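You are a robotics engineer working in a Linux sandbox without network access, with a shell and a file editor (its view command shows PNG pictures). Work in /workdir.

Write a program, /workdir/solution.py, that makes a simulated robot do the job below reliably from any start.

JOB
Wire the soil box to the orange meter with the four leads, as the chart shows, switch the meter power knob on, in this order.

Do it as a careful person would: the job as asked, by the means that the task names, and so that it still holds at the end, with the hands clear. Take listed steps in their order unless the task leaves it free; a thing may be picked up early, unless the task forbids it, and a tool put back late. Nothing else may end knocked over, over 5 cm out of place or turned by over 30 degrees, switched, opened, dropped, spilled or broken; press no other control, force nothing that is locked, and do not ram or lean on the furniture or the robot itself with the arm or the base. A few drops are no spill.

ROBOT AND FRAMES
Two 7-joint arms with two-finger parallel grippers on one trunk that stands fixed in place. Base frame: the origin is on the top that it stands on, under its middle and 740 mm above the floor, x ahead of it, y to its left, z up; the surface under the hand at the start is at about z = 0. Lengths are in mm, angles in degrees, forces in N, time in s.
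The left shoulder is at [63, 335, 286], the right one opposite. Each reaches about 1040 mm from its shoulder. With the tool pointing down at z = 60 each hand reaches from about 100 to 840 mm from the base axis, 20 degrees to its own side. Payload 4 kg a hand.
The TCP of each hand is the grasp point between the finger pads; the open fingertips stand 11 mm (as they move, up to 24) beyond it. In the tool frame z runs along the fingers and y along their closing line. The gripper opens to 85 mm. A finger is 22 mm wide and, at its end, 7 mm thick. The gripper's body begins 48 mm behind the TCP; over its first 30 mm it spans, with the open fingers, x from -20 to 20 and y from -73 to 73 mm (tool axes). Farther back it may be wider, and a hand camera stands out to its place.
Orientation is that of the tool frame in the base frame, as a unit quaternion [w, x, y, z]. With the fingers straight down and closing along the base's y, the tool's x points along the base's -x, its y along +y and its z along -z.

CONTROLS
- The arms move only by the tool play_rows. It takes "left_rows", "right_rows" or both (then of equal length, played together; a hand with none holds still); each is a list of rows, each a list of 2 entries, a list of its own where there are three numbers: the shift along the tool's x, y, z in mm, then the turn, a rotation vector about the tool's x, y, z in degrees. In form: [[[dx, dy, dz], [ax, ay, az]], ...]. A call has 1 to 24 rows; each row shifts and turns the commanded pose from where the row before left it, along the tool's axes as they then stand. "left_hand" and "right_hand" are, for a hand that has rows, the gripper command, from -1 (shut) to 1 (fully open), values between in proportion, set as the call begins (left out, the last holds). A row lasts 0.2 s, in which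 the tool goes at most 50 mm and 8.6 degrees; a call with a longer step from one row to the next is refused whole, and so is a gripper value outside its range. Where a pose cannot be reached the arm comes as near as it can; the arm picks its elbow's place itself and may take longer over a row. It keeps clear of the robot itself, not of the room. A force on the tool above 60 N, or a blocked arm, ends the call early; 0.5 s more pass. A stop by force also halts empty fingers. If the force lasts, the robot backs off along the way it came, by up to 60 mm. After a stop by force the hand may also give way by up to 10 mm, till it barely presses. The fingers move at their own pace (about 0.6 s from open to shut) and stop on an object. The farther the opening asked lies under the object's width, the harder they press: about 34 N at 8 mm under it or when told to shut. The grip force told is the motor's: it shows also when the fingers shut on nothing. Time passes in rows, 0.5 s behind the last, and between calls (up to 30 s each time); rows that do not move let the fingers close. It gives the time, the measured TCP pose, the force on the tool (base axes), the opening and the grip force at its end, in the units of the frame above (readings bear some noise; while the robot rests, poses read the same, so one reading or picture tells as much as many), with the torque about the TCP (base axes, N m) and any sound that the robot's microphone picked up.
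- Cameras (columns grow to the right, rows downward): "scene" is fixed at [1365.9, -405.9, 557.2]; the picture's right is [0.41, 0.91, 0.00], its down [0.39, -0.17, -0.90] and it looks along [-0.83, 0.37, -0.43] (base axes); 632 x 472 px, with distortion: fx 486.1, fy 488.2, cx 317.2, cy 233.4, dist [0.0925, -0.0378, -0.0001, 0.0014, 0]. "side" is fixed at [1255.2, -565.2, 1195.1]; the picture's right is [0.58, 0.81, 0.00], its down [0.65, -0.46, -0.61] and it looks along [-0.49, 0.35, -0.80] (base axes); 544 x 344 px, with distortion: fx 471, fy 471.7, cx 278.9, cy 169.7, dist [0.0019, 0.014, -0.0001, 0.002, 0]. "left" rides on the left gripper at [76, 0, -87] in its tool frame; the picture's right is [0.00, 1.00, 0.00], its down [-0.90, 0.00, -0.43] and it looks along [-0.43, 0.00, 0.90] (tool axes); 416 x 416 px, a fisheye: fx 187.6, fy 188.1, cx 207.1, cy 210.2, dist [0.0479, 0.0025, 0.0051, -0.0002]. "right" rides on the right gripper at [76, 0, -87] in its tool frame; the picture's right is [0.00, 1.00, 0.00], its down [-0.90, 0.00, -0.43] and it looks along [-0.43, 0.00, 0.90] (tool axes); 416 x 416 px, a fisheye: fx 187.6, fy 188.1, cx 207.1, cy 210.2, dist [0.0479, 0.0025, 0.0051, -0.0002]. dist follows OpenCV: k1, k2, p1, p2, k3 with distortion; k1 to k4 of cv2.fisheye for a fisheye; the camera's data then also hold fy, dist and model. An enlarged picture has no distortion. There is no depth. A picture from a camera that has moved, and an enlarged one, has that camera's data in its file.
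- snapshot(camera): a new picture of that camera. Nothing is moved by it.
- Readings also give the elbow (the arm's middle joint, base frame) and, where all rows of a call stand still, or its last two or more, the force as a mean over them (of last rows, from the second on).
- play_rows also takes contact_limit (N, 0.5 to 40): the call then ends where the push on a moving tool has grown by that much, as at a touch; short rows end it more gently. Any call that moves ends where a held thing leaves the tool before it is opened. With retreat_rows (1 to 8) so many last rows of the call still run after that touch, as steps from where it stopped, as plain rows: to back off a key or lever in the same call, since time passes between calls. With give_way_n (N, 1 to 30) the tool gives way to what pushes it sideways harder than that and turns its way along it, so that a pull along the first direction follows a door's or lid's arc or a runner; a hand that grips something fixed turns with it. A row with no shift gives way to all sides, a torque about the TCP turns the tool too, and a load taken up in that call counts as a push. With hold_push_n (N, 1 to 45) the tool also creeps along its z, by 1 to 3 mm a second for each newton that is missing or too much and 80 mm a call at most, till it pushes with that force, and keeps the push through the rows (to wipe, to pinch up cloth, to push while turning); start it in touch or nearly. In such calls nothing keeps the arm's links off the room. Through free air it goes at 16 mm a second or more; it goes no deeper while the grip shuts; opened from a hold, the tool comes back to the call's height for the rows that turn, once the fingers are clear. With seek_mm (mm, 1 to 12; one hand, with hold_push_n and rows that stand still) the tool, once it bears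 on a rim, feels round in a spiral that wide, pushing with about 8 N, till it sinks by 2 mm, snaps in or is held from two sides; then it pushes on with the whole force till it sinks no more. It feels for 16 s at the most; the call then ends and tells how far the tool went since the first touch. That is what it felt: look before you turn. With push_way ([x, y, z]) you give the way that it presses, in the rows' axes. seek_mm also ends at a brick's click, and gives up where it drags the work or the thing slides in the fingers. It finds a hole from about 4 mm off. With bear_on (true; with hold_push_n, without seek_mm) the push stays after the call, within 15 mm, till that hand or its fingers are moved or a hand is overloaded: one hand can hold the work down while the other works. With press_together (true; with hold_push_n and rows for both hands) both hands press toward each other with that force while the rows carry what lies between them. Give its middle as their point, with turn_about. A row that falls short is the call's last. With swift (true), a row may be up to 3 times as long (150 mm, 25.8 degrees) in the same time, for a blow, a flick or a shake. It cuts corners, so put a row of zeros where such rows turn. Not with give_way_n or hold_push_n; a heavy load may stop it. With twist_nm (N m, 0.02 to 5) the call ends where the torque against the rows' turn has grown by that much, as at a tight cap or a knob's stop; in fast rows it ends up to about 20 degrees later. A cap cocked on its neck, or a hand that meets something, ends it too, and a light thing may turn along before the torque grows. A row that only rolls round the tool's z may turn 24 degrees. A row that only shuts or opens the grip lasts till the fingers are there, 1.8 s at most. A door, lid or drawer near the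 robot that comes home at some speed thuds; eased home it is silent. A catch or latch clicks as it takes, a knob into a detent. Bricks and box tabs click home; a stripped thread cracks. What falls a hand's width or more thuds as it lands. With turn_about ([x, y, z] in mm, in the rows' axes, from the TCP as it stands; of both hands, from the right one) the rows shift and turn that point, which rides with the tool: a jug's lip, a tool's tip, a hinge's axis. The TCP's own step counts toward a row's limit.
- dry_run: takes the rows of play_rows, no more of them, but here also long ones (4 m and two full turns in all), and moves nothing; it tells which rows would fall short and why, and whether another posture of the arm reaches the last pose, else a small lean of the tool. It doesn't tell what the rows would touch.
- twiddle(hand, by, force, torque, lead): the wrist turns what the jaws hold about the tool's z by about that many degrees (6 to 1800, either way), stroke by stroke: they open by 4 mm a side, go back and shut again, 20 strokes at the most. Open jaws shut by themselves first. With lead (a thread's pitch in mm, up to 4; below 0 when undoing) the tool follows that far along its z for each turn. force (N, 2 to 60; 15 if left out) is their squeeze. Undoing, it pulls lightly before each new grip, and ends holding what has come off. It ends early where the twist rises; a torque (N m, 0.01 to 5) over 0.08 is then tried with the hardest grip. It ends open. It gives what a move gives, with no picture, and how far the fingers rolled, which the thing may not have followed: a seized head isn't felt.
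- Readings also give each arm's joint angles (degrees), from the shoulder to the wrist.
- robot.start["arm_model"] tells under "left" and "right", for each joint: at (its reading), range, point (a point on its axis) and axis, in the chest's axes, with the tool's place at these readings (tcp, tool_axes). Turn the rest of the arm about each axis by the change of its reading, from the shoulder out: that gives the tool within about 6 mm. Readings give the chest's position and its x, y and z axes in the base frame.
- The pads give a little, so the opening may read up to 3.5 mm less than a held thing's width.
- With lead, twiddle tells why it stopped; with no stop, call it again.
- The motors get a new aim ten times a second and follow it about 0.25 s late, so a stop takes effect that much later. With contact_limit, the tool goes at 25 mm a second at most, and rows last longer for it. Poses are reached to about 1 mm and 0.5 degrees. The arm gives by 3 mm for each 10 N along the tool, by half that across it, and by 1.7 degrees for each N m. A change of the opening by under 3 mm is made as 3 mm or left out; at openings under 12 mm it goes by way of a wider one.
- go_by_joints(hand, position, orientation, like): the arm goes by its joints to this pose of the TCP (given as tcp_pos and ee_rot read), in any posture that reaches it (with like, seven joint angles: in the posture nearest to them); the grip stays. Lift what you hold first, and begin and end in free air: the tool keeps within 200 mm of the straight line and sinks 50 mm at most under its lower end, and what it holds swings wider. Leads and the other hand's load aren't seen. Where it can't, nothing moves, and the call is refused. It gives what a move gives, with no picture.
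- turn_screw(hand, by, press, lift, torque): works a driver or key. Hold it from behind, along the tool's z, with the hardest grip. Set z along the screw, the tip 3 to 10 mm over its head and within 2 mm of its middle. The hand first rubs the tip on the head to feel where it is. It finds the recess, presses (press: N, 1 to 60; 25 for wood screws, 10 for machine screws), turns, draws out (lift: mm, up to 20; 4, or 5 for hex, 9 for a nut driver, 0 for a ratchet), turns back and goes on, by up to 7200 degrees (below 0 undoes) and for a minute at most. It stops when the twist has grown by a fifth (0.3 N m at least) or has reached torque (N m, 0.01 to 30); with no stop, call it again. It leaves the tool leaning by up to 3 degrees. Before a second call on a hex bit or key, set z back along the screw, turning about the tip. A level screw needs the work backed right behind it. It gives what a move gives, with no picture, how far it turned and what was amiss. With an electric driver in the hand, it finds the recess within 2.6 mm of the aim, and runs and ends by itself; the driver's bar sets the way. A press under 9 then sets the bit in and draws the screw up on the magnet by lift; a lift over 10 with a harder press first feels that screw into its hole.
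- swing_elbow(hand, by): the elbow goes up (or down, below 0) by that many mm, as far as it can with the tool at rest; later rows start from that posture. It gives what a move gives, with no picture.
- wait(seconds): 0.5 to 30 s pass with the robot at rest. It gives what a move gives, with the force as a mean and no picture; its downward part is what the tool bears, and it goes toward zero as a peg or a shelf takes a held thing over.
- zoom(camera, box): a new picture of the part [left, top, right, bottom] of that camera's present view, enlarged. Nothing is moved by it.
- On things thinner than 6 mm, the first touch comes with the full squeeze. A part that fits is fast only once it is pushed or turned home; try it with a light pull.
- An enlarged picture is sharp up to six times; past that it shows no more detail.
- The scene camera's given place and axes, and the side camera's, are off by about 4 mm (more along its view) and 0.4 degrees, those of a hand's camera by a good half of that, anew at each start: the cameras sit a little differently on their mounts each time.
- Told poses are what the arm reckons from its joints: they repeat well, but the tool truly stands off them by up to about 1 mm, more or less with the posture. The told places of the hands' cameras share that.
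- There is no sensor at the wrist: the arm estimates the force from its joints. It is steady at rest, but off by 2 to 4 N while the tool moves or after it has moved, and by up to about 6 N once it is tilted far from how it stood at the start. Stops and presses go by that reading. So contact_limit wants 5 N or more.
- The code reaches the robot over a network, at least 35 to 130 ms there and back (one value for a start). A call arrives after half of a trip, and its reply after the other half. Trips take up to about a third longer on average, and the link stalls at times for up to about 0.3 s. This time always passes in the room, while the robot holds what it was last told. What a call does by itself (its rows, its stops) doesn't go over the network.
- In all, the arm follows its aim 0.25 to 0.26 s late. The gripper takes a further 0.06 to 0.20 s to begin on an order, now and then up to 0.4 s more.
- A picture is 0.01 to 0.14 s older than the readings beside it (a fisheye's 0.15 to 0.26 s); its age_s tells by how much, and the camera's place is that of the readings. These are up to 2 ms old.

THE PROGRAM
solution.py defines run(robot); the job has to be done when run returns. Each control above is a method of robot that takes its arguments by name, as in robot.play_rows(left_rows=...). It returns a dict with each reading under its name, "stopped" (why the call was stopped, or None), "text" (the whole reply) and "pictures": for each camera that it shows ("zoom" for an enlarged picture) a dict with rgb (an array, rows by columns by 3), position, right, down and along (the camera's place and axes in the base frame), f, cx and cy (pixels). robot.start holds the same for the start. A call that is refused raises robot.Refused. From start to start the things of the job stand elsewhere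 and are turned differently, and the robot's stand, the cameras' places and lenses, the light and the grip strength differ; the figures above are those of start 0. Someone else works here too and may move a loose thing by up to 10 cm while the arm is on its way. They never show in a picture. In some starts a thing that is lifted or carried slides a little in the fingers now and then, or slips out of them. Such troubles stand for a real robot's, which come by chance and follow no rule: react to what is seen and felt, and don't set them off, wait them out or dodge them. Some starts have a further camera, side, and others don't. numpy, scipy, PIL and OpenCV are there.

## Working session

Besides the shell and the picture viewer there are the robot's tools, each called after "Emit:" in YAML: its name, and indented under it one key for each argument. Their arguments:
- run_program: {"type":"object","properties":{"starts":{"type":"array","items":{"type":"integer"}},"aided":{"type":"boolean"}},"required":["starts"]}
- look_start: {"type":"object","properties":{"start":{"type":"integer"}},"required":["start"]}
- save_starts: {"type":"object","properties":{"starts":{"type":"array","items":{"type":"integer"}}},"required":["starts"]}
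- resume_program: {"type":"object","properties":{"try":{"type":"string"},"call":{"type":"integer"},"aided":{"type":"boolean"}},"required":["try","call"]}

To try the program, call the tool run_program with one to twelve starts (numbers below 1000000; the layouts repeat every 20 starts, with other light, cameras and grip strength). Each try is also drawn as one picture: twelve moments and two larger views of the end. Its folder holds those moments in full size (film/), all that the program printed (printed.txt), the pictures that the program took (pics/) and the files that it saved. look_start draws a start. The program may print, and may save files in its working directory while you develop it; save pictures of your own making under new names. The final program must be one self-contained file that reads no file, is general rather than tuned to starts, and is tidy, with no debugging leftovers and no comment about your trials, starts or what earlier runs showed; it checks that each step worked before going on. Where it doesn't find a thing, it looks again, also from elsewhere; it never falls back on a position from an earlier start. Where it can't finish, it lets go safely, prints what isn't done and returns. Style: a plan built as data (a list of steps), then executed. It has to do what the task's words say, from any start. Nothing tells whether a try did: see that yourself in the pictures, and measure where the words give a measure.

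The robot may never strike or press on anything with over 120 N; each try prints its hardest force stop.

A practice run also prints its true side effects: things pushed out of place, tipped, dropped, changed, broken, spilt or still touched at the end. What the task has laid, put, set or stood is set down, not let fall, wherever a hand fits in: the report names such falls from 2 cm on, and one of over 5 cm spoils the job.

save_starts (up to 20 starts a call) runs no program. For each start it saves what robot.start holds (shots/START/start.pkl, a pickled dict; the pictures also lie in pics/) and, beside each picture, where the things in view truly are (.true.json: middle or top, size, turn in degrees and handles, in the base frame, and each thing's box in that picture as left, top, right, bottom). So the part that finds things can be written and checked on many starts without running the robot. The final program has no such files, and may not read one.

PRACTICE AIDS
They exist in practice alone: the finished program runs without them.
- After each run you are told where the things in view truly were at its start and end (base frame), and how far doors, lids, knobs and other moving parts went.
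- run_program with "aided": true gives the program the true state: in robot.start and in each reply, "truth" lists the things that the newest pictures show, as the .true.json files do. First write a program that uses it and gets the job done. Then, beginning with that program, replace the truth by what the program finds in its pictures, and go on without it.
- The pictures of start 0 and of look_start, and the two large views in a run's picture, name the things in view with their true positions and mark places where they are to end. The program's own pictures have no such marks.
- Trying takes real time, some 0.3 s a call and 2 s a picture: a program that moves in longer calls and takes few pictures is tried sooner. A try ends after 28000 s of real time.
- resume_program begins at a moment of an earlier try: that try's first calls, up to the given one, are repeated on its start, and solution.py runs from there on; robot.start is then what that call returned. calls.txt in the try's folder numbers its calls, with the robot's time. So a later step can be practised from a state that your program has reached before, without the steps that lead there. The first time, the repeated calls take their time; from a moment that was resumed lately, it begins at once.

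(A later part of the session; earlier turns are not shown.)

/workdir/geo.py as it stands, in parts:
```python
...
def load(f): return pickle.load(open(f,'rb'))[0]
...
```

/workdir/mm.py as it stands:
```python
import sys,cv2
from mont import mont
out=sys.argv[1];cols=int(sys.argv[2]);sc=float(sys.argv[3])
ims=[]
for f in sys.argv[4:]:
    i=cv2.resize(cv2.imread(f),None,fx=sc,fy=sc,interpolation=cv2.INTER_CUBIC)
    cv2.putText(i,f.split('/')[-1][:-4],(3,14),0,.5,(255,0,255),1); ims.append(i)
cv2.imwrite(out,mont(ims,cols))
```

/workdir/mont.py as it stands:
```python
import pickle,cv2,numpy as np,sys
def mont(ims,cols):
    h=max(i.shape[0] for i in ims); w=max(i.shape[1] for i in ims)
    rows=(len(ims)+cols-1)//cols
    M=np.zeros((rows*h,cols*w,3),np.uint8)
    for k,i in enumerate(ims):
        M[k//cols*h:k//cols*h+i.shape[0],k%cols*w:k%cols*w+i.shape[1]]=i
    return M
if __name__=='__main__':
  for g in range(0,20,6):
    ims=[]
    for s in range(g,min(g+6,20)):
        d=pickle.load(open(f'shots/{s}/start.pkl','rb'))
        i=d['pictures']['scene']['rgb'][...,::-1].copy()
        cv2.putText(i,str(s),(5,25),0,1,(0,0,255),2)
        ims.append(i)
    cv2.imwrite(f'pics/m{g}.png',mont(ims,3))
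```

```bash
cd /workdir; cat solution.py | sed -n '/^def run/,$p'; ls runs/008_start4 runs/008_start4/* | head -80; ls *.py
```

```text
def run(robot):
    b=Arm(robot,'right'); l=Arm(robot,'left')
    c0=robot.start['pictures']['right']; p0,R0=b.pose()
    off=R0.T@(c0['position']-p0); ax=R0.T@np.array([c0['right'],c0['down'],c0['along']]).T
    def box(P,pad=0):
        p,R=b.pose(); v=(np.array(P,float)-p-R@off)@(R@ax)
        uv=cv2.fisheye.projectPoints(v[None],np.zeros(3),np.zeros(3),np.array([[c0['f'],0,c0['cx']],[0,c0['fy'],c0['cy']],[0,0,1]]),np.array(c0['dist']))[0][0]
        return [int(x) for x in (*np.floor(uv.min(0)-pad),*np.ceil(uv.max(0)+pad))]
    def cube(c,r): return [np.array(c)+np.array(r)*[i,j,k] for i in(-1,1) for j in(-1,1) for k in(-1,1)]
    b.joints([470,-240,220],toolR(75),[50,28,57,110,-42,50,-80])
    b.goto([560,-230,260],toolR(90,55),still=1,tol=3); b.shot('chart_s'); b.shot('chart',box([[280,100,60],[820,100,60],[280,200,240],[820,200,240]]))
    l.goto([420,20,200],toolR(90,-10),w=0,tol=3)
    b.goto([560,-270,200],toolR(90,30),still=1,tol=3); b.shot('over')
    b.shot('over_m',box(cube([410,-130,40],[130,30,30]))); b.shot('over_b',box(cube([710,-130,40],[150,30,30]))); b.shot('over_p',box(cube([560,-250,10],[170,110,0])))
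    for y,p in [(180,[560,-245,150]),(90,[560,-245,150]),(0,[560,-245,150]),(0,[660,-245,150])]:
        b.goto(p,toolR(y),still=1,tol=3); b.shot(f'cal{y}_{p[0]}');T=b.truth; b.shot(f'calz{y}_{p[0]}',box(cube([560,-245,10],[140,100,0])))
    t=max([t for t in robot.start['truth'] if t['name']=='green plug'],key=lambda t:t['centre'][1]); c=np.array(t['centre'],float); yaw=t['yaw']+90
    R=toolR(yaw,4)
    for i,s in enumerate((-40,40)):
        b.goto(c+[0,0,205]+s*dirv(yaw+90)-R@off,R,still=1,tol=3); b.shot(f'hov{i}',box(cube(c,[45,45,0])))
    g=c-3*dirv(yaw)
    b.goto(g-R[:,2]*36,R,w=22); b.shot('pre',[150,190,270,310]); b.move(g-R[:,2]*15,R,step=3,contact_limit=6); b.move(b.p+[0,0,.8]); b.rows([Z],w=0);b.shot('grip',[160,200,256,296])
    b.move(b.p+[0,0,50],step=20); b.move([485,-175,75],toolR(90,4),step=25);b.move([485,-168,60],step=25,still=1); b.shot('front',[160,200,256,296]); print(b.last['right_width'])
    b.move([500,-200,35]); b.rows([Z],w=22); b.move([500,-200,150]); b.goto([470,-10,160],toolR(90,4),w=40,still=1) if 0 else None
    b.goto([470,-120,160],toolR(150,0),w=40,still=1);b.shot('knob',box(cube([470,-78,100],[45,45,10])))
    b.goto([560,-270,200],toolR(90,30),w=85,still=1,tol=3); b.shot('over2'); b.shot('over2_p',box(cube([560,-250,10],[170,110,0])))
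runs/008_start4/cal0_560.pkl
runs/008_start4/cal0_560.png
runs/008_start4/cal0_660.pkl
runs/008_start4/cal0_660.png
runs/008_start4/cal180_560.pkl
runs/008_start4/cal180_560.png
runs/008_start4/cal90_560.pkl
runs/008_start4/cal90_560.png
runs/008_start4/calls.txt
runs/008_start4/calz0_560.pkl
runs/008_start4/calz0_560.png
runs/008_start4/calz0_660.pkl
runs/008_start4/calz0_660.png
runs/008_start4/calz180_560.pkl
runs/008_start4/calz180_560.png
runs/008_start4/calz90_560.pkl
runs/008_start4/calz90_560.png
runs/008_start4/chart.pkl
runs/008_start4/chart.png
runs/008_start4/chart_s.pkl
runs/008_start4/chart_s.png
runs/008_start4/film.png
runs/008_start4/front.pkl
runs/008_start4/front.png
runs/008_start4/grip.pkl
runs/008_start4/grip.png
runs/008_start4/hov0.pkl
runs/008_start4/hov0.png
runs/008_start4/hov1.pkl
runs/008_start4/hov1.png
runs/008_start4/knob.pkl
runs/008_start4/knob.png
runs/008_start4/over.pkl
runs/008_start4/over.png
runs/008_start4/over2.pkl
runs/008_start4/over2.png
runs/008_start4/over2_p.pkl
runs/008_start4/over2_p.png
runs/008_start4/over_b.pkl
runs/008_start4/over_b.png
runs/008_start4/over_m.pkl
runs/008_start4/over_m.png
runs/008_start4/over_p.pkl
runs/008_start4/over_p.png
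runs/008_start4/pre.pkl
runs/008_start4/pre.png
runs/008_start4/printed.txt
runs/008_start4/solution.py

runs/008_start4:
cal0_560.pkl
cal0_560.png
cal0_660.pkl
cal0_660.png
cal180_560.pkl
cal180_560.png
cal90_560.pkl
cal90_560.png
calls.txt
calz0_560.pkl
calz0_560.png
calz0_660.pkl
calz0_660.png
calz180_560.pkl
calz180_560.png
calz90_560.pkl
calz90_560.png
chart.pkl
chart.png
chart_s.pkl
chart_s.png
film
film.png
front.pkl
front.png
grip.pkl
grip.png
hov0.pkl
hov0.png
hov1.pkl
geo.py
k2.py
kin.py
lib0.py
lib1.py
mm.py
mont.py
solution.py
```

```bash
cd /workdir; d=runs/008_start4; python3 mm.py /tmp/a.png 4 1 $d/chart.png $d/over.png $d/over_m.png $d/over_b.png $d/over_p.png $d/cal90_560.png $d/hov0.png $d/hov1.png $d/pre.png $d/grip.png $d/front.png $d/over2.png; cat runs/007_start1/solution.py | sed -n '/^def run/,$p'; python3 -c "
import pickle
p,r=pickle.load(open('runs/008_start4/over.pkl','rb'))
print({k:v for k,v in p.items() if k!='rgb'})
for t in r['truth']: print(t)
p,r=pickle.load(open('runs/008_start4/over_m.pkl','rb'))
print({k:v for k,v in p.items() if k!='rgb'},p['rgb'].shape)
"
```

```text
def run(robot):
    b=Arm(robot,'right'); l=Arm(robot,'left')
    b.joints([470,-240,200],toolR(60),[50,28,57,110,-42,50,-90])
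    l.goto([420,20,200],toolR(90,-10),w=0)
    M=dict(red=-75,blue=-25,yellow=25,green=75); B=dict(red=-105,yellow=-35,green=35,blue=105)
    inst={'resistivity meter':([410,-65,44],0),'soil box':([710,-85,35],0)}
    def note():
        for t in b.truth:
            if t['name'] in inst: inst[t['name']]=(t['centre'],t['yaw'])
    plan=[('red','m'),('blue','b'),('yellow','b')]
    for k,(col,w) in enumerate(plan):
        b.goto([560,-240,230],toolR(90),w=85,still=1,tol=3)
        b.shot(f'{k}a_top'); note(); T=list(b.truth)
        b.shot(f'{k}a_scene',cam='scene'); note(); T+=b.truth
        P=[t for t in T if t['name']==col+' plug' and t['centre'][2]<30]
        t=max(P,key=lambda t:t['centre'][1]); print(k,col,w,t['centre'],t['yaw'],t['tilt'],inst,b.last['clock'])
        yaw=(t['yaw']+90+90)%360-90; c=np.array(t['centre'],float); c[2]-=.5
        gap=-130-c[1]; need=(57 if c[0]<560 else 48)+2-gap; roll=np.clip(np.degrees(need/(82 if c[0]<560 else 65)),0,15)*(1 if yaw<90 else -1)
        R=toolR(yaw,8,roll); g=c-3*dirv(yaw); print('roll',roll,R[:,2])
        b.goto(g-R[:,2]*90,R,w=22,still=1); b.shot(f'{k}b_hover',[130,130,290,290])
        b.goto(g-R[:,2]*36,R,tol=.6)
        b.move(g-R[:,2]*15,R,step=3,contact_limit=6); print('  touch',b.R.T@(c-b.pose()[0]))
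        b.move(b.p+[0,0,.8])
        b.rows([Z],w=0); p,R=b.pose(); off=R.T@(c-p); off[1]=0; print('  width',b.last['right_width'],off,b.last['right_ft_force'])
        b.shot(f'{k}c_grip',[160,200,256,296])
        b.move(b.p-R[:,2]*50,step=20)
        cc,iy=inst['resistivity meter' if w=='m' else 'soil box']
        n=dirv(iy+90); D=65 if w=='m' else 42.5; S=np.array([cc[0],cc[1],40.])+dirv(iy)*(M if w=='m' else B)[col]-n*D
        R=toolR(90+iy,8,np.clip((S[0]-660)/8,0,25)*-1)
        b.move(S-n*(26+60)+[0,0,25]-R@off,R,step=25)
        b.goto(S-n*(26+8)-R@off,R,step=15,still=1,tol=.4)
        b.shot(f'{k}d_front',[160,200,256,296])
        b.shot(f'{k}d_scene',cam='scene')
        print('  ',S,[(t['centre'],t['yaw'],t['tilt']) for t in b.truth if t['name']==col+' plug'],b.last['right_joint angles'])
        L=toolR(90+iy,-14,-np.clip((S[0]-580)/7,0,36)); tip=S+n*(2*D+11)
        l.move([l.p[0],l.p[1],170]); l.goto(tip+n*15+[0,0,110]-24*L[:,2],L); l.goto(tip+n*12-24*L[:,2],L)
        l.move(tip-n*25-24*L[:,2],step=4,contact_limit=6); print('  left touch',l.pose()[0]+24*L[:,2]-tip,l.last['left_joint angles'],l.last['left_ft_force'])
        b.move(S-n*(26-9)-R@off,step=3,contact_limit=6)
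        b.shot(f'{k}e_touch',[160,200,256,296]); print('   touch',b.pose()[0]+R@off-S)
        b.shot(f'{k}e_left',cam='left');b.shot(f'{k}e_scene',cam='scene')
        way=(R.T@n).tolist()
        b.rows([Z]*3,hold_push_n=10,push_way=way,seek_mm=4); print('   seek',b.pose()[0]+R@off-S,b.last['right_mean force'],b.last['clock'])
        b.shot(f'{k}e_seek',[160,200,256,296])
        for i in range(14):
            r=robot.play_rows(left_rows=[[(l.R.T@(-2*n)).tolist(),[0,0,0]]],right_rows=[[(b.R.T@(2.5*n)).tolist(),[0,0,0]]])
            b.last=l.last=r; b.p=b.p+2.5*n; l.p=l.p-2*n
            print('    ',i,b.pose()[0]+b.pose()[1]@off-S,np.degrees(Rot.from_matrix(R.T@b.pose()[1]).as_rotvec()),r['right_ft_force'],l.pose()[0]+24*L[:,2]-tip,r['left_ft_force'],'snap' in r['text'],r['stopped'])
            if 'snap' in r['text'] or r['stopped']: break
        b.shot(f'{k}f_home',[160,200,256,296])
        d=np.clip((b.p-b.pose()[0])@n,0,40); e=np.clip((l.pose()[0]-l.p)@n,0,40); print('  back',d,e)
        r=robot.play_rows(left_rows=[[(l.R.T@(e*n/2)).tolist(),[0,0,0]]]*2,right_rows=[[(b.R.T@(-d*n/2)).tolist(),[0,0,0]]]*2)
        b.last=l.last=r; b.p=b.p-d*n; l.p=l.p+e*n; print(r['right_ft_force'],r['left_ft_force'])
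        b.rows([Z],w=24)
        b.goto(b.p-R[:,2]*70,R); l.goto(l.p+n*15)
    b.goto([560,-240,230],toolR(90),w=85,still=1)
    b.shot('end')
{'position': array([ 558.9, -378.3,  236.5]), 'right': array([-1.0e+00, -2.0e-04, -3.4e-03]), 'down': array([-0.0029,  0.5675,  0.8234]), 'along': array([ 0.0019,  0.8234, -0.5675]), 'f': 187.6, 'cx': 207.1, 'cy': 210.2, 'fy': 188.1, 'dist': array([ 0.0479,  0.0025,  0.0051, -0.0002]), 'model': 'fisheye', 'age_s': 0.224}
{'name': 'red lead', 'centre': [314.0, -215.0, 6.0], 'corners': [[191.0, -202.0, 6.0], [193.0, -229.0, 6.0], [452.0, -233.0, 10.0], [452.0, -193.0, 10.0]], 'top_z': 10.0}
{'name': 'red plug', 'centre': [476.0, -232.0, 10.0], 'size': [12.0, 12.0, 52.0], 'yaw': -89.0, 'tilt': 90, 'foot_top_z': [3.0, 16.0]}
{'name': 'red plug', 'centre': [476.0, -192.0, 10.0], 'size': [12.0, 12.0, 52.0], 'yaw': -89.0, 'tilt': 90, 'foot_top_z': [4.0, 16.0]}
{'name': 'yellow lead', 'centre': [818.0, -210.0, 6.0], 'corners': [[679.0, -190.0, 10.0], [679.0, -230.0, 10.0], [943.0, -228.0, 6.0], [945.0, -198.0, 6.0]], 'top_z': 10.0}
{'name': 'yellow plug', 'centre': [655.0, -230.0, 10.0], 'size': [12.0, 12.0, 52.0], 'yaw': 90.0, 'tilt': 90, 'foot_top_z': [3.0, 16.0]}
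{'name': 'yellow plug', 'centre': [655.0, -190.0, 10.0], 'size': [12.0, 12.0, 52.0], 'yaw': 90.0, 'tilt': 90, 'foot_top_z': [3.0, 16.0]}
{'name': 'green lead', 'centre': [315.0, -295.0, 6.0], 'corners': [[190.0, -281.0, 6.0], [188.0, -309.0, 6.0], [454.0, -313.0, 10.0], [453.0, -273.0, 10.0]], 'top_z': 10.0}
{'name': 'green plug', 'centre': [478.0, -312.0, 10.0], 'size': [12.0, 12.0, 52.0], 'yaw': -89.0, 'tilt': 90, 'foot_top_z': [3.0, 16.0]}
{'name': 'green plug', 'centre': [477.0, -272.0, 10.0], 'size': [12.0, 12.0, 52.0], 'yaw': -89.0, 'tilt': 90, 'foot_top_z': [4.0, 16.0]}
{'name': 'blue lead', 'centre': [817.0, -290.0, 6.0], 'corners': [[679.0, -270.0, 10.0], [679.0, -310.0, 10.0], [939.0, -304.0, 6.0], [938.0, -271.0, 6.0]], 'top_z': 10.0}
{'name': 'blue plug', 'centre': [655.0, -310.0, 10.0], 'size': [12.0, 12.0, 52.0], 'yaw': 90.0, 'tilt': 90, 'foot_top_z': [3.0, 16.0]}
{'name': 'blue plug', 'centre': [655.0, -270.0, 10.0], 'size': [12.0, 12.0, 52.0], 'yaw': 90.0, 'tilt': 90, 'foot_top_z': [4.0, 16.0]}
{'name': 'meter power knob', 'centre': [470.0, -78.0, 97.0], 'handles': [[470.0, -78.0, 105.0]], 'moves': 'turns', 'axis': [0.0, 0.0, -1.0], 'pivot': [470.0, -78.0, 85.0], 'now': 0.0, 'shut_open': [0.0, 120.0]}
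{'name': 'resistivity meter', 'centre': [410.0, -65.0, 44.0], 'size': [220.0, 130.0, 87.0], 'yaw': 0.0, 'tilt': 0, 'foot_top_z': [0.0, 87.0]}
{'name': 'wiring chart', 'centre': [571.0, 204.0, 133.0], 'size': [420.0, 193.0, 265.0], 'yaw': 3.0, 'tilt': 0, 'foot_top_z': [0.0, 265.0]}
{'name': 'soil box', 'centre': [710.0, -85.0, 35.0], 'size': [270.0, 85.0, 70.0], 'yaw': 0.0, 'tilt': 0, 'foot_top_z': [0.0, 70.0]}
{'position': array([ 558.9, -378.3,  236.5]), 'right': array([-1.0e+00, -2.0e-04, -3.3e-03]), 'down': array([-0.0028,  0.5675,  0.8234]), 'along': array([ 0.0018,  0.8234, -0.5675]), 'f': 424.2, 'cx': -22.6, 'cy': 244.2, 'age_s': 0.214} (416, 416, 3)
```

View /tmp/a.png

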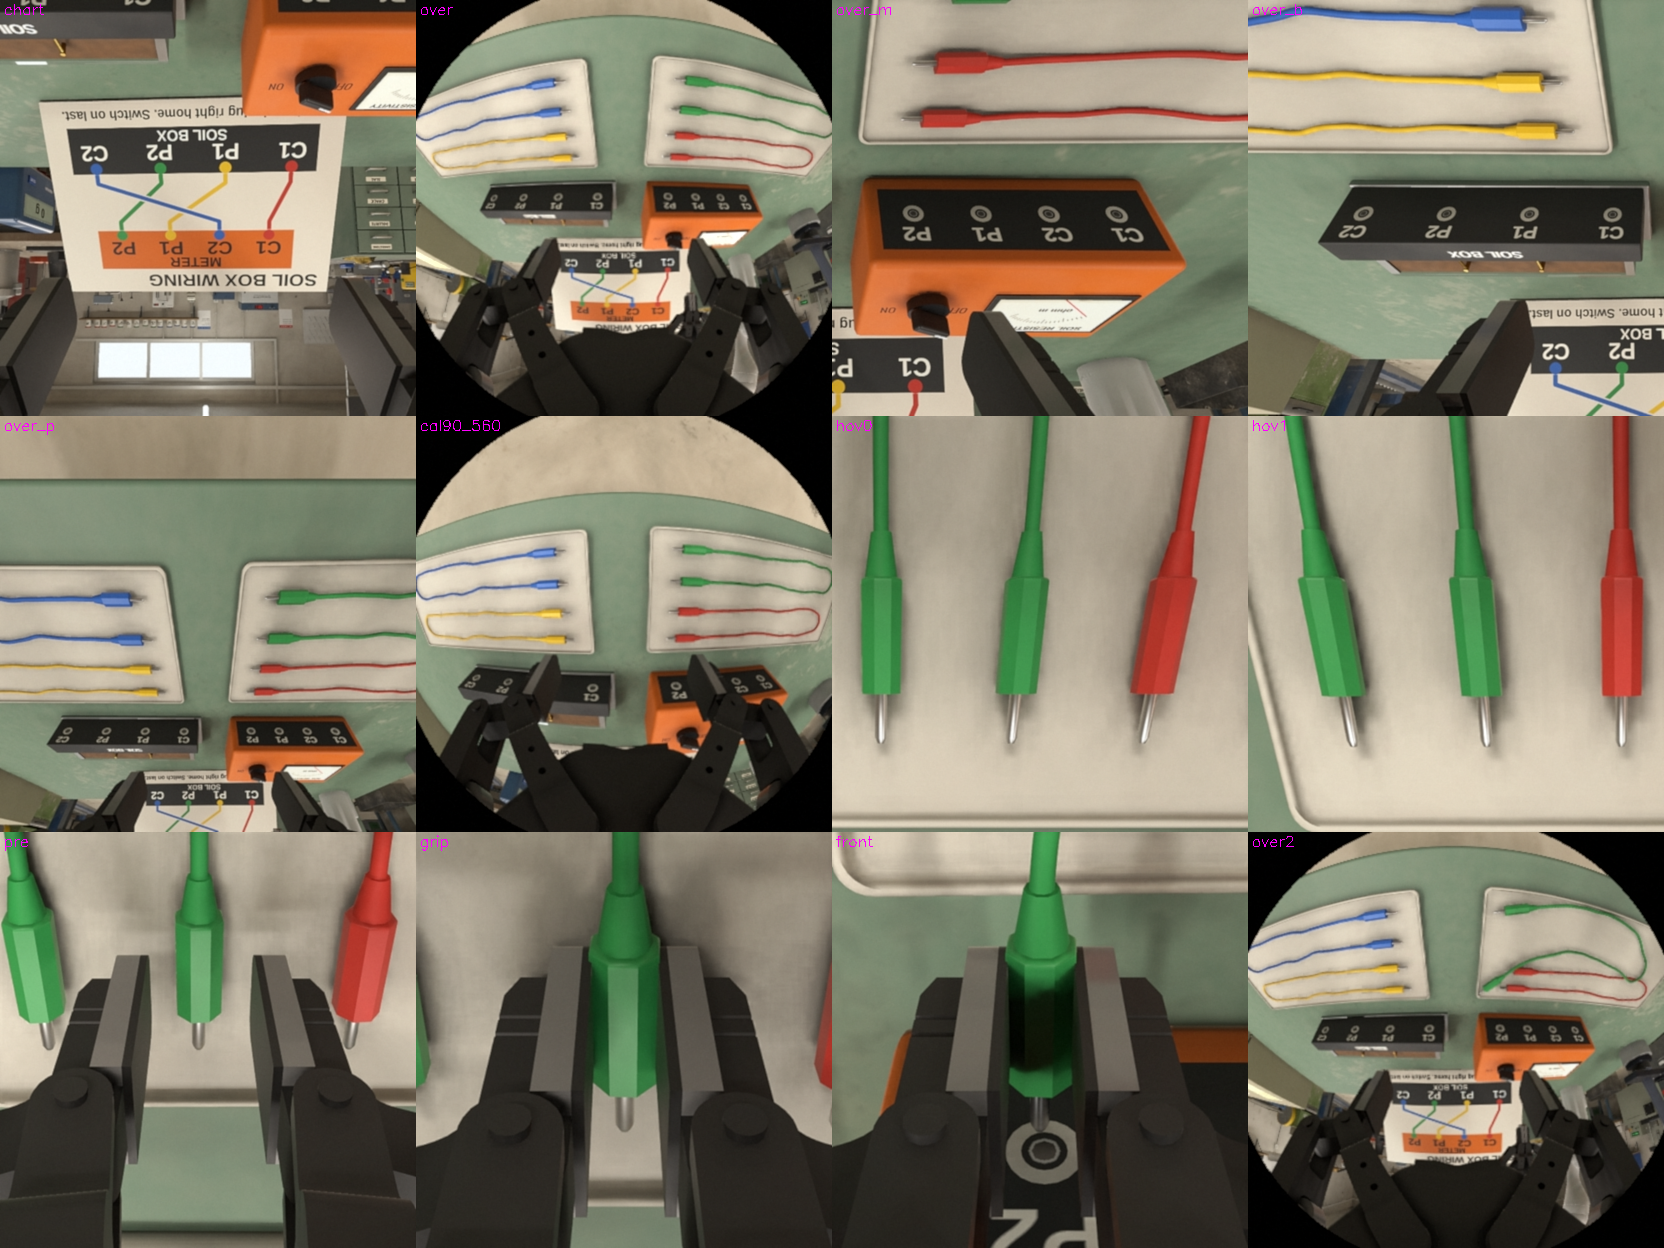

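View /workdir/start0/pics/000_scene.png

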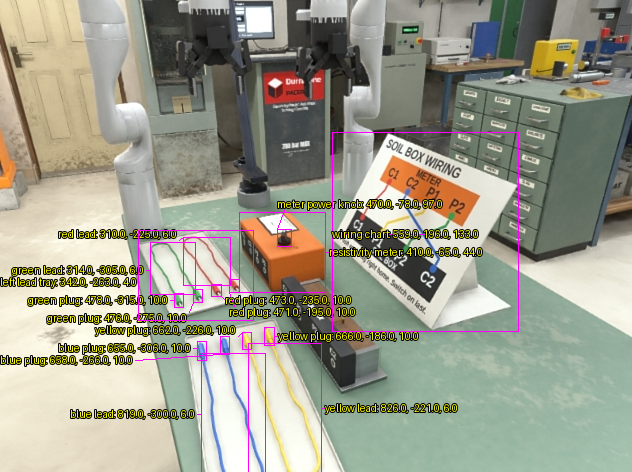

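```bash
cd /workdir; ls runs/008_start4/pics | head -5; cat > /tmp/r.py <<'E'
import sys; sys.path.insert(0,'/workdir')
import numpy as np,cv2,pickle
from mont import mont
def proj(p,P):
    v=(P-p['position'])@np.array([p['right'],p['down'],p['along']]).T
    return (v[...,:2]/v[...,2:]*p['f']+[p['cx'],p['cy']]).astype(np.float32)
ims=[]
for s in (4,7,9):
  for n,c,ax,h in (('front',[485,-130,40],'xz',16),('over_m',[435,-130,40],'xz',32),('over_b',[745,-126,40],'xz',32),('knob',[470,-78,100],'xy',48)):
    p,r=pickle.load(open(f'/workdir/runs/008_start{s}/{n}.pkl','rb'))
    g=np.linspace(-h,h,320);a,b=np.meshgrid(g,-g)
    P=np.array(c)+(np.stack([a,0*a,b],-1) if ax=='xz' else np.stack([a,b,0*a],-1))
    uv=proj(p,P); ims.append(cv2.remap(p['rgb'][...,::-1],uv[...,0],uv[...,1],cv2.INTER_LINEAR))
cv2.imwrite('/tmp/a.png',mont(ims,4))
E
python3 /tmp/r.py; python3 - <<'E'
import pickle,numpy as np,json
for s in range(20):
    d=pickle.load(open(f'/workdir/shots/{s}/start.pkl','rb'))
    im=d['pictures']['right']['rgb'].astype(float).reshape(-1,3); v=im.max(1); sat=1-im.min(1)/(v+1)
    m=(sat<.25)&(v>np.percentile(v,85))&(v<250); w=np.median(im[m],0); print(s,w,np.round(w/w[1],2),end=' | ')
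E
```

```text
000_left.json
000_left.png
000_right.json
000_right.png
000_scene.json
0 [221. 212. 198.] [1.04 1.   0.93] | 1 [193. 183. 159.] [1.05 1.   0.87] | 2 [212. 207. 203.] [1.02 1.   0.98] | 3 [221. 208. 181.] [1.06 1.   0.87] | 4 [208. 193. 170.] [1.08 1.   0.88] | 5 [229. 219. 197.] [1.05 1.   0.9 ] | 6 [207. 192. 172.] [1.08 1.   0.9 ] | 7 [247. 229. 193.] [1.08 1.   0.84] | 8 [219. 202. 174.] [1.08 1.   0.86] | 9 [180. 174. 160.] [1.03 1.   0.92] | 10 [221. 206. 183.] [1.07 1.   0.89] | 11 [229. 214. 196.] [1.07 1.   0.92] | 12 [220. 202. 182.] [1.09 1.   0.9 ] | 13 [205. 190. 168.] [1.08 1.   0.88] | 14 [172. 178. 173.] [0.97 1.   0.97] | 15 [211. 204. 188.] [1.03 1.   0.92] | 16 [223. 208. 190.] [1.07 1.   0.91] | 17 [228. 217. 197.] [1.05 1.   0.91] | 18 [233. 213. 188.] [1.09 1.   0.88] | 19 [227. 217. 195.] [1.05 1.   0.9 ] | 
```

View /tmp/a.png

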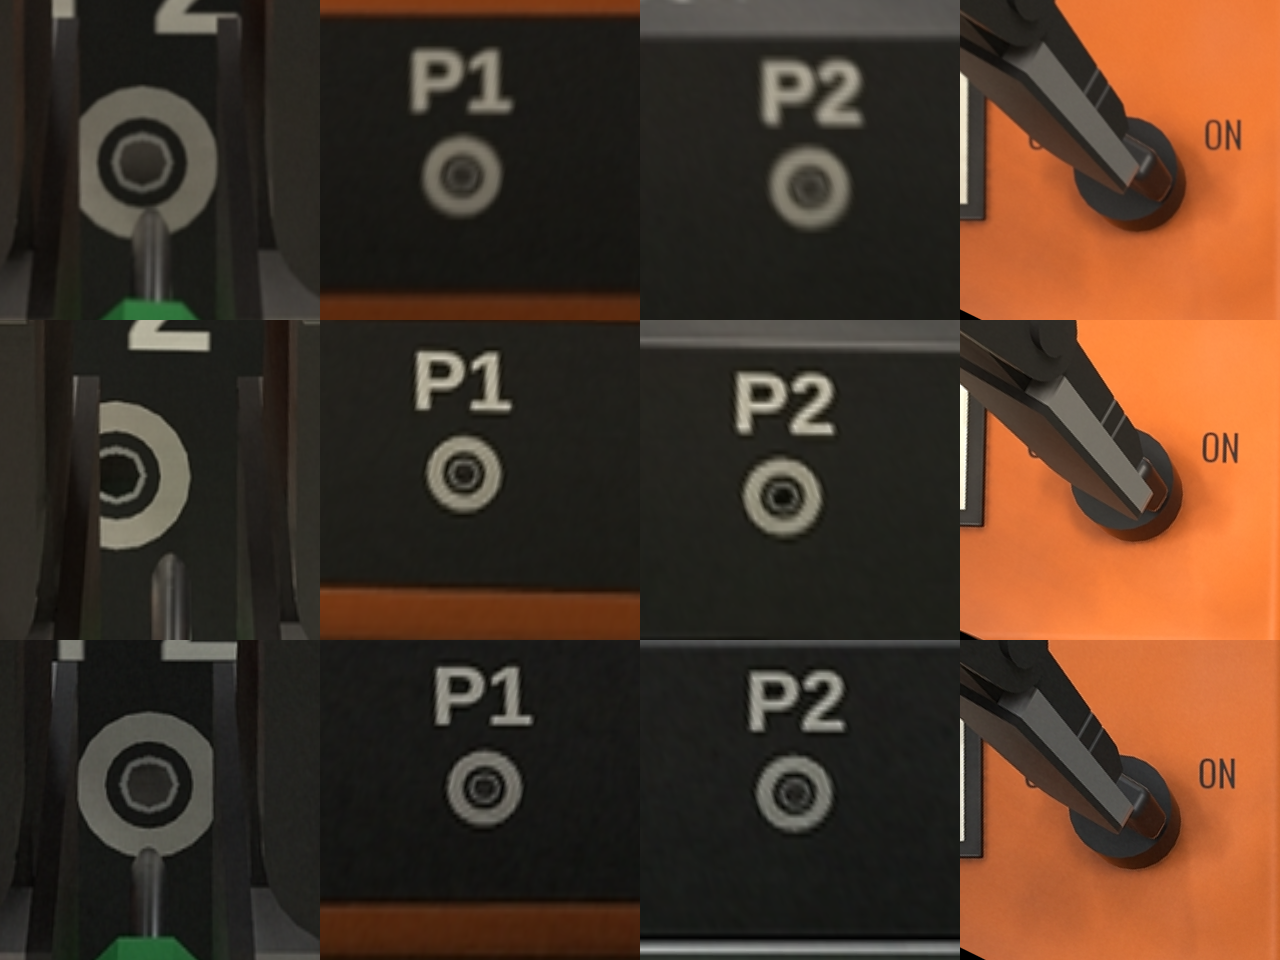

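```bash
mkdir -p /workdir/src; cd /workdir; cat > src/a_head.py <<'E'
"""Wire the soil box to the meter as the chart shows, then switch the meter on.

The right hand finds everything with its camera, carries the plugs and turns the knob.
The left hand backs up each instrument while a plug is pushed home.
Lengths are in mm, angles in degrees, places in the robot's base frame.
"""
from dataclasses import dataclass, field

import cv2
import numpy as np
from scipy import ndimage
from scipy.optimize import least_squares, minimize
from scipy.spatial.transform import Rotation

# Hue of each lead, and how far from it a pixel may lie.
HUES = {"red": (0, 13), "yellow": (51, 15), "green": (135, 35), "blue": (222, 28)}

# A plug, along its axis from its middle: cable sleeve, body, pin.
SLEEVE_END, BODY_END, BODY_FRONT, PIN_TIP = -27.0, -16.0, 14.0, 26.0
BODY_RADIUS = 6.3
LYING_Z = 9.5                       # height of a plug's axis on its tray

SOCKET_Z = 40.0
RING_INNER, RING_OUTER = 4.5, 7.5   # the white ring round a socket
KNOB_PLACE = (60.0, 52.0)           # on the meter: along its front, and behind it
KNOB_BASE_Z, KNOB_TOP_Z = 96.0, 109.0
KNOB_OFF, KNOB_ON = 150.0, 30.0     # where the pointer stands, from the meter's front edge

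UP = np.array([0.0, 0.0, 1.0])


class Trouble(Exception):
    """A step did not work."""


# ---------------------------------------------------------------- geometry

def heading(yaw, pitch=0.0):
    yaw, pitch = np.radians([yaw, pitch])
    return np.array([np.cos(yaw) * np.cos(pitch), np.sin(yaw) * np.cos(pitch), np.sin(pitch)])


def wrap(angle, middle=0.0):
    return (angle - middle + 180.0) % 360.0 - 180.0 + middle


def ramp(value, low, high):
    return np.clip((value - low) / (high - low), 0.0, 1.0)


def tool_axes(yaw, pitch=0.0, roll=0.0):
    """Fingers down, a held plug pointing along yaw and the camera behind it.

    Pitch leans the wrist back from the plug's tip, roll leans it to the tip's right.
    """
    turn = Rotation.from_euler("ZXY", [yaw, roll, -pitch], degrees=True)
    return turn.as_matrix() @ np.diag([-1.0, 1.0, -1.0])


def corners(middle, half):
    signs = np.array([[i, j, k] for i in (-1, 1) for j in (-1, 1) for k in (-1, 1)])
    return np.asarray(middle) + signs * half


def level_grid(low, high, z, step):
    """Points of a level rectangle, rows along y and columns along x."""
    x, y = np.meshgrid(np.arange(low[0], high[0], step), np.arange(low[1], high[1], step))
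    return np.stack([x, y, np.full_like(x, z)], axis=-1)


@dataclass
class Plug:
    """Where a plug's middle is and which way its pin points."""
    place: np.ndarray
    yaw: float
    pitch: float = 0.0

    @property
    def axis(self):
        return heading(self.yaw, self.pitch)


@dataclass
class Instrument:
    """A case with four sockets in its front; place is the middle of their row."""
    name: str
    spacing: float
    size: tuple                     # width, depth behind the sockets, height
    place: np.ndarray = None
    yaw: float = 0.0
    wiring: dict = field(default_factory=dict)     # colour -> socket, from the left
    seated: set = field(default_factory=set)       # colours that are plugged in

    @property
    def inward(self):
        return heading(self.yaw + 90)

    def offset(self, colour):
        return (self.wiring[colour] - 1.5) * self.spacing

    def socket(self, colour):
        return self.place + self.offset(colour) * heading(self.yaw)

    def home(self, colour):
        return Plug(self.socket(colour) - BODY_FRONT * self.inward, self.yaw + 90)

    def distance(self, points):
        """From each point to the case."""
        axes = np.array([heading(self.yaw), self.inward, UP])
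        half = np.array(self.size) / 2
        local = (points - self.place) @ axes.T - [0.0, half[1], half[2] - SOCKET_Z]
        return (np.abs(local) - half).max(axis=-1)

E
cat > src/b_vis.py <<'E'

# ---------------------------------------------------------------- pictures

class View:
    """A picture of the hand camera, corrected for its mount (shift, turn) and colour cast."""

    def __init__(self, picture, mount=(0.0,) * 6, white=1.0):
        self.picture, self.white = picture, white
        axes = np.array([picture["right"], picture["down"], picture["along"]]).T
        self.eye = picture["position"] + axes @ mount[:3]
        self.axes = axes @ Rotation.from_rotvec(mount[3:], degrees=True).as_matrix()
        self.focus = np.array([picture["f"], picture.get("fy", picture["f"])])
        self.centre = np.array([picture["cx"], picture["cy"]])
        self.layers = {}

    def pixels(self, points):
        local = (np.asarray(points) - self.eye) @ self.axes
        side, depth = local[..., :2], local[..., 2:]
        if self.picture.get("model") != "fisheye":
            return self.centre + self.focus * side / np.maximum(depth, 1e-3)
        radius = np.linalg.norm(side, axis=-1, keepdims=True) + 1e-9
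        angle = np.arctan2(radius, depth)
        bend = np.polyval([*self.picture["dist"][::-1], 1.0], angle ** 2)
        return self.centre + self.focus * side / radius * angle * bend

    def rays(self, pixels):
        """Directions of pixels of an enlarged picture."""
        flat = (pixels - self.centre) / self.focus
        rays = flat @ self.axes[:, :2].T + self.axes[:, 2]
        return rays / np.linalg.norm(rays, axis=-1, keepdims=True)

    def layer(self, name):
        """How much each pixel, from 0 to 1, has a lead's colour, is "white" or is "dark"."""
        if not self.layers:
            rgb = (self.picture["rgb"] / 255.0 / self.white).astype(np.float32)
            hsv = cv2.cvtColor(cv2.GaussianBlur(rgb, (0, 0), 0.6), cv2.COLOR_RGB2HSV)
            hue, saturation, value = np.moveaxis(hsv, -1, 0)
            vivid = ramp(saturation, 0.2, 0.42) * ramp(saturation * value, 0.025, 0.07)
            for colour, (middle, spread) in HUES.items():
                self.layers[colour] = vivid * ramp(spread - np.abs(wrap(hue - middle)), 0, 4)
            self.layers["lead"] = np.max(list(self.layers.values()), axis=0)
            self.layers["white"] = value * (1 - ramp(saturation, 0.25, 0.5))
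            self.layers["dark"] = 1 - value
        return self.layers[name]

    def read(self, name, points):
        """A layer at points of the room; nan outside the picture."""
        pixels = self.pixels(points)
        return ndimage.map_coordinates(self.layer(name), [pixels[..., 1], pixels[..., 0]],
                                       order=1, cval=np.nan)


def read(views, name, points):
    """A layer at points of the room, each from the last of the views that shows it."""
    values = np.zeros(np.shape(points)[:-1], np.float32)
    for view in views:
        seen = view.read(name, points)
        values = np.where(np.isnan(seen), values, seen)
    return values


def colour_cast(picture):
    """The colour of the bright, nearly grey things in a picture."""
    rgb = picture["rgb"].reshape(-1, 3).astype(float)
    value = rgb.max(axis=1)
    grey = (rgb.min(axis=1) > 0.7 * value) & (value >= np.percentile(value[value < 250], 85))
    cast = np.median(rgb[grey], axis=0) if grey.any() else np.ones(3)
    return cast / cast.mean()


def read_chart(view):
    """Socket numbers by colour for the chart's upper row (meter) and lower row (soil box)."""
    white = view.layer("white")
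    level, _ = cv2.threshold(np.uint8(255 * white.clip(0, 1)), 0, 255, cv2.THRESH_OTSU)
    patches, count = ndimage.label(ndimage.binary_opening(255 * white > level, iterations=2))
    for patch in np.argsort(-np.bincount(patches.ravel())[1:])[:min(count, 4)] + 1:
        outline = cv2.convexHull(np.argwhere(patches == patch)[:, ::-1].astype(np.int32))
        sheet = cv2.fillConvexPoly(np.zeros(white.shape, np.uint8), outline, 1) > 0
        sheet = ndimage.binary_erosion(sheet, iterations=5)
        ends = {}
        for colour in HUES:
            stroke = ndimage.binary_opening(sheet & (view.layer(colour) > 0.6), np.ones((3, 3)))
            rays = view.rays(np.argwhere(stroke)[:, ::-1])
            if len(rays) > 40:
                rays = rays[np.argsort(rays[:, 2] / rays[:, 1])]
                ends[colour] = [np.median(part / part[:, 1:2], axis=0) for part in (rays[-20:], rays[:20])]
        if len(ends) < len(HUES):
            continue
        rows = [sorted(ends, key=lambda colour: ends[colour][row][0]) for row in (0, 1)]
        steps = [np.diff([ends[colour][row] for colour in order], axis=0) for row, order in enumerate(rows)]
        if all(np.linalg.norm(s - s.mean(axis=0), axis=1).max() < 0.3 * s[:, 0].mean() for s in steps):
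            return [{colour: order.index(colour) for colour in order} for order in rows]
    return None


def circle(yaw, radius, count):
    """A circle in the front of an instrument that is turned by yaw."""
    angle = np.linspace(0, 2 * np.pi, count, endpoint=False)[:, None]
    return radius * (np.cos(angle) * heading(yaw) + np.sin(angle) * UP)


def ring_likeness(views, places, yaw):
    """About 1 where a white ring with a darker middle stands on a dark front, else about 0."""
    def around(radius, count):
        return np.sort(read(views, "white", places[..., None, :] + circle(yaw, radius, count)))
    ring, panel, hole = around(6.0, 8)[..., 2], around(10.0, 8)[..., 5], around(1.5, 3)[..., 0]
    return ramp((ring - np.maximum(panel, 0.8 * hole)) / (ring + 0.05), 0.1, 0.4)


def seated_likeness(views, colour, places, yaw):
    """About 1 where a plug of that colour sticks out of a socket."""
    def mean(across, depths):
        spots = [a * heading(yaw) - d * heading(yaw + 90) for a in across for d in depths]
        return read(views, colour, places[..., None, :] + np.array(spots)).mean(axis=-1)
    return np.maximum(mean((-4, 4), (3, 14, 26)) - mean((-11, 11), (8, 22)) - mean((0,), (-13,)), 0)


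def centre_ring(views, guess, yaw, reach):
    """The middle of the ring near guess, in the plane of the front, and how crisp it shows."""
    def crispness(places):
        def around(radius):
            return read(views, "white", places[..., None, :] + circle(yaw, radius, 24))
        edges = [(around(RING_INNER + 0.6), around(RING_INNER - 0.6)),
                 (around(RING_OUTER - 0.6), around(RING_OUTER + 0.6))]
        return sum(np.maximum((light - dark) / (light + dark + 0.1), 0).mean(axis=-1) for light, dark in edges)

    place = guess
    for step, span in ((0.5, reach), (0.1, 0.5)):
        shifts = np.arange(-span, span + step / 2, step)
        places = (place + shifts[:, None, None] * heading(yaw) + shifts[None, :, None] * UP).reshape(-1, 3)
        scores = crispness(places)
        place = places[scores.argmax()]
    return place, scores.max()


def on_level(eye, point, z):
    """Where the line of sight through a point meets the height z."""
    return eye + (point - eye) * (z - eye[2]) / (point[2] - eye[2])


def find_instrument(views, instrument, middle, reach, yaw):
    """Place and yaw of the socket row that lies within reach of middle, or None."""
    step, colours = 1.5, list(instrument.wiring)
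    half = reach + np.array([1.5 * instrument.spacing, 0.5 * instrument.spacing])
    grid = level_grid(middle[:2] - half, middle[:2] + half, SOCKET_Z, step)
    rings = ring_likeness(views, grid, yaw)
    maps = [seated_likeness(views, colour, grid, yaw) if colour in instrument.seated else rings
            for colour in colours]
    maps = [ndimage.gaussian_filter(ndimage.maximum_filter(m, 3), 1.0) for m in maps]
    best = (0.0, None, None)
    for turn in yaw + np.arange(-15, 15.1, 1.0):
        shifts = [-instrument.offset(colour) * heading(turn)[1::-1] / step for colour in colours]
        total = sum(ndimage.shift(m, np.round(shift), order=0) for m, shift in zip(maps, shifts))
        if total.max() > best[0]:
            best = (total.max(), grid.reshape(-1, 3)[total.argmax()], turn)
    score, place, yaw = best
    if score < 2.3:
        return None

    found = []
    for colour in colours:
        socket = place + instrument.offset(colour) * heading(yaw)
        if colour in instrument.seated:
            guess = Plug(socket - BODY_FRONT * heading(yaw + 90), yaw + 90)
            plug, match = fit_plug(views[-1:], colour, guess, (5, 5, 0.01, 0.3, 0.01))
            if match > 0.75:
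                found.append((instrument.offset(colour), plug.place + BODY_FRONT * plug.axis, 0.5))
        else:
            ring, crisp = centre_ring(views, socket, yaw, 4.0)
            if crisp > 0.2:
                found.append((instrument.offset(colour), on_level(views[0].eye, ring, SOCKET_Z), 1.0))
    if len(found) < 2:
        return None

    def misses(pose):
        return np.concatenate([weight * (pose[:2] + offset * heading(pose[2])[:2] - socket[:2])
                               for offset, socket, weight in found])
    pose = least_squares(misses, [*place[:2], yaw], loss="soft_l1", f_scale=0.5).x
    return np.array([*pose[:2], SOCKET_Z]), pose[2]


def spot_plugs(views, colour, low, high, z=LYING_Z):
    """Things in a rectangle that look like a lying plug of that colour, the best first."""
    step = 1.5
    grid = level_grid(low, high, z, step)
    paint = read(views, colour, grid)
    x, y = np.meshgrid(*[np.arange(-24, 25) * step] * 2)
    yaws, scores = np.arange(0, 360, 10), []
    for yaw in yaws:
        cos, sin, _ = heading(yaw)
        along, across = x * cos + y * sin, np.abs(y * cos - x * sin)
        parts = [(1.0, (np.abs(along + 1) < 15) & (across < 5.5)),
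                 (0.25, (along > -34) & (along < BODY_END) & (across < 2.5)),
                 (-0.7, (np.abs(along + 1) < 15) & (across > 9.5) & (across < 13)),
                 (-0.4, (along > 19) & (along < 27) & (across < 5)),
                 (-0.2, (along > -34) & (along < -24) & (across > 6) & (across < 10))]
        kernel = sum(weight * part / part.sum() for weight, part in parts)
        scores.append(cv2.filter2D(paint, -1, kernel, borderType=cv2.BORDER_CONSTANT))
    best, which = np.max(scores, axis=0), np.argmax(scores, axis=0)
    plugs = []
    while best.max() > 0.7 and len(plugs) < 4:
        at = np.unravel_index(best.argmax(), best.shape)
        plugs.append(Plug(grid[at], float(yaws[which[at]])))
        near = grid - plugs[-1].place
        best[(np.abs(near @ plugs[-1].axis) < 35) & (np.abs(near @ heading(plugs[-1].yaw + 90)) < 11)] = 0
    return plugs


def outside_plug(eye, rays, plug):
    """How far each ray passes outside a plug's coloured part, and where along the plug."""
    axis, start = plug.axis, eye - plug.place
    lengthwise = rays @ axis
    crosswise = rays - lengthwise[:, None] * axis
    spread = np.linalg.norm(crosswise, axis=1)
    along = start @ axis - lengthwise * (crosswise @ start) / spread ** 2
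    across = np.abs(np.cross(crosswise, start) @ axis) / spread

    def outside(radius, rear, front):
        overhang = np.abs(lengthwise) / spread * np.sqrt(np.maximum(radius ** 2 - across ** 2, 0))
        return np.maximum(across - radius, (np.maximum(rear - along, along - front) - overhang) * spread)
    sleeve = np.interp(along, [SLEEVE_END, BODY_END], [3.2, 4.8])
    return np.minimum(outside(BODY_RADIUS, BODY_END, BODY_FRONT), outside(sleeve, SLEEVE_END, BODY_END)), along


def fit_plug(views, colour, guess, doubt):
    """Fit a plug's outline to enlarged pictures; doubt is that of the guess's x, y, z, yaw, pitch.

    Gives the plug, and how well the colour matches its outline (1 at best).
    """
    start = np.array([*guess.place, guess.yaw, guess.pitch])
    doubt, change, match = np.array(doubt, float), np.zeros(5), 0.0

    def plug_at(change):
        pose = start + change * doubt
        return Plug(pose[:3], pose[3], pose[4])

    for softness, margin in ((1.2, 8.0), (0.4, 3.0)):
        plug, samples = plug_at(change), []
        across = heading(plug.yaw + 90)
        along, aside = np.meshgrid(np.arange(-24, 32, 0.7), np.arange(-16, 16, 0.7))
        points = plug.place + along.reshape(-1, 1) * plug.axis + aside.reshape(-1, 1) * across
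        for view in views:
            rays = points - view.eye
            rays /= np.linalg.norm(rays, axis=1, keepdims=True)
            paint, any_lead = view.read(colour, points), view.read("lead", points)
            used = (outside_plug(view.eye, rays, plug)[0] < margin) & (any_lead - paint < 0.3)
            samples.append((view.eye, rays[used], paint[used]))
        seen = np.concatenate([paint for _, _, paint in samples])
        if len(seen) < 500 * len(views):
            return guess, 0.0

        def drawn(change):
            gaps = [outside_plug(eye, rays, plug_at(change))[0] for eye, rays, _ in samples]
            return 0.5 - 0.5 * np.tanh(np.concatenate(gaps) / (2 * softness))

        change = least_squares(lambda c: np.concatenate([drawn(c) - seen, c]), change, max_nfev=20).x
        match = np.minimum(drawn(change), seen).sum() / np.maximum(drawn(change), seen).sum()
    return plug_at(change), match


def fit_mount(sightings):
    """The camera mount with which the sightings (view, place) of each lying plug agree best."""
    def misses(mount):
        result = [mount / [3, 3, 3, 0.3, 0.3, 0.3]]
        for group in sightings:
            places = []
            for view, place in group:
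                true = View(view.picture, mount)
                places.append(on_level(true.eye, true.eye + true.axes @ ((place - view.eye) @ view.axes), LYING_Z))
            result.append((places - np.mean(places, axis=0))[:, :2].ravel() / 0.5)
        return np.concatenate(result)
    return least_squares(misses, np.zeros(6), loss="soft_l1").x

E
cat > t1.py <<'E'
import pickle,time,sys
exec(open('src/a_head.py').read()+open('src/b_vis.py').read())
np.set_printoptions(precision=1,suppress=True,linewidth=200)
def L(s,n): return pickle.load(open(f'runs/008_start{s}/{n}.pkl','rb'))
for s in (4,7,9,11,14):
    W=colour_cast(L(s,'over')[0]); print('==',s,np.round(W,2).tolist())
    ch=read_chart(View(L(s,'chart')[0],white=W)); print(ch)
    T=L(s,'over')[1]['truth']; P=[t for t in T if t['name'].endswith('plug')]
    def err(c,p): 
        t=min([t for t in P if t['name']==c+' plug'],key=lambda t:np.linalg.norm(t['centre']-p.place)); return np.array([*(p.place-t['centre']),wrap(p.yaw-t['yaw']-90)])
    t0=time.time(); groups={}
    for n in ('calz180_560','calz90_560','calz0_560','calz0_660'):
        v=View(L(s,n)[0],white=W); E=[]
        for c in HUES:
            for p in spot_plugs([v],c,(380,-380),(760,-130)):
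                q,m=fit_plug([v],c,p,(5,5,.01,10,.01)); e=err(c,q); E.append([*e,m*10])
                if m>.7: groups.setdefault((c,tuple(np.round(q.place-e[:3]))),[]).append((v,q.place))
        print(n,len(E),np.mean(E,0),np.std(E,0),np.min(E,0)[-1].round(1))
    mount=fit_mount(list(groups.values())); print('mount',np.round(mount,2).tolist(),time.time()-t0)
    for n in ('calz180_560','calz90_560','calz0_560','calz0_660'):
        v=View(L(s,n)[0],mount,W); E=[err(c,fit_plug([v],c,p,(5,5,.01,10,.01))[0]) for c in HUES for p in spot_plugs([v],c,(380,-380),(760,-130))]
        print('   ',np.mean(E,0),end='')
    print()
    hv=[View(L(s,f'hov{i}')[0],mount,W) for i in (0,1)]
    for p in spot_plugs(hv[:1],'green',(380,-380),(760,-130)):
        q,m=fit_plug(hv,'green',p,(5,5,5,10,8)); print('  stereo',err('green',q),round(q.pitch,1),round(m,2))
    for name,sp,size,w,n,mid,D in (('resistivity meter',50,(220,130,87),ch[0],'over_m',[410,-130,40],65),('soil box',70,(270,78,70),ch[1],'over_b',[710,-126,40],41)):
        t0=time.time(); I=Instrument(name,sp,size,wiring=w); r=find_instrument([View(L(s,k)[0],mount,W) for k in ('over',n)],I,np.array(mid,float),120,0)
        t=[t for t in T if t['name']==name][0]; print('  ',name,r,t['centre'],t['yaw'],r and r[0]+D*heading(r[1]+90)-t['centre'],round(time.time()-t0,1))
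E
python3 t1.py
```

```text
== 4 [1.07, 1.02, 0.91]
None
calz180_560 8 [-0.6 -0.8 -0.5 -0.   8.7] [2.8 0.4 0.  0.3 0.5] 7.9
calz90_560 9 [  6.4  -2.2  -0.5 -19.8   8.2] [24.1  0.5  0.  55.9  1.6] 3.9
calz0_560 11 [ 10.4   0.6  -0.5 -16.3   7.6] [21.7  0.9  0.  91.2  1.9] 4.3
calz0_660 8 [-4.2  0.5 -0.5 -0.   9. ] [3.5 0.7 0.  0.2 0.4] 8.3
mount [-1.13, -0.82, 2.94, -0.36, 0.14, -0.06] 3.8173606395721436
    [-2.  -0.1 -0.5  0.1]    [10.1 -1.1 -0.5 19.7]    [  4.7   0.   -0.5 -16.3]    [-1.8 -0.2 -0.5  0.1]
  stereo [-3.6 -0.3 -1.2  0.4] 2.8 0.85
  stereo [-3.2 -0.4 -1.5 -0.1] 2.9 0.84Traceback (most recent call last):
  File "/workdir/t1.py", line 27, in <module>
    for name,sp,size,w,n,mid,D in (('resistivity meter',50,(220,130,87),ch[0],'over_m',[410,-130,40],65),('soil box',70,(270,78,70),ch[1],'over_b',[710,-126,40],41)):
                                                                        ~~^^^
TypeError: 'NoneType' object is not subscriptable
```

```bash
cd /workdir; cat > dv.py <<'E'
import pickle,time,sys
exec(open('src/a_head.py').read()+open('src/b_vis.py').read())
from mont import mont
np.set_printoptions(precision=1,suppress=True,linewidth=200)
def L(s,n): return pickle.load(open(f'runs/008_start{s}/{n}.pkl','rb'))
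def outline(im,v,p,col=(255,0,255)):
    h,w=im.shape[:2]; px=np.stack(np.meshgrid(np.arange(w),np.arange(h)),-1).reshape(-1,2)
    g=outside_plug(v.eye,v.rays(px),p)[0].reshape(h,w)<0
    im[g&~ndimage.binary_erosion(g)]=col
    cv2.circle(im,tuple(int(round(x)) for x in v.pixels(p.place+PIN_TIP*p.axis)),2,col,-1)
def bgr(v): return np.ascontiguousarray(v.picture['rgb'][...,::-1]).copy()
def lay(v,n): return cv2.cvtColor(np.uint8(255*v.layer(n).clip(0,1)),cv2.COLOR_GRAY2BGR)
E
cat > t2.py <<'E'
from dv import *
s=4;W=colour_cast(L(s,'over')[0]); ims=[]
hv=[View(L(s,f'hov{i}')[0],white=W) for i in (0,1)]
im=bgr(hv[0]);l=lay(hv[0],'green')
for p in spot_plugs(hv[:1],'green',(380,-380),(760,-130)):
    q,m=fit_plug(hv,'green',p,(5,5,5,10,8)); outline(im,hv[0],q); outline(l,hv[0],q); print(q)
ims+=[im,l]
v=View(L(s,'calz0_560')[0],white=W); im=bgr(v);l=lay(v,'lead')
for c in HUES:
    for p in spot_plugs([v],c,(380,-380),(760,-130)): outline(im,v,p)
ims+=[im,l]
v=View(L(s,'chart')[0],white=W); ims+=[lay(v,'white'),lay(v,'lead')]
for n in('grip','front'):
    v=View(L(s,n)[0],white=W); ims+=[lay(v,'green')]
cv2.imwrite('/tmp/a.png',mont(ims,4))
E
python3 t2.py
```

```text
Plug(place=array([ 472.3, -311.5,   11.8]), yaw=np.float64(1.2039735290354239), pitch=np.float64(2.3807191607327316))
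Plug(place=array([ 471.9, -271.6,   11.5]), yaw=np.float64(0.8575196000724354), pitch=np.float64(2.5908125996529936))
```

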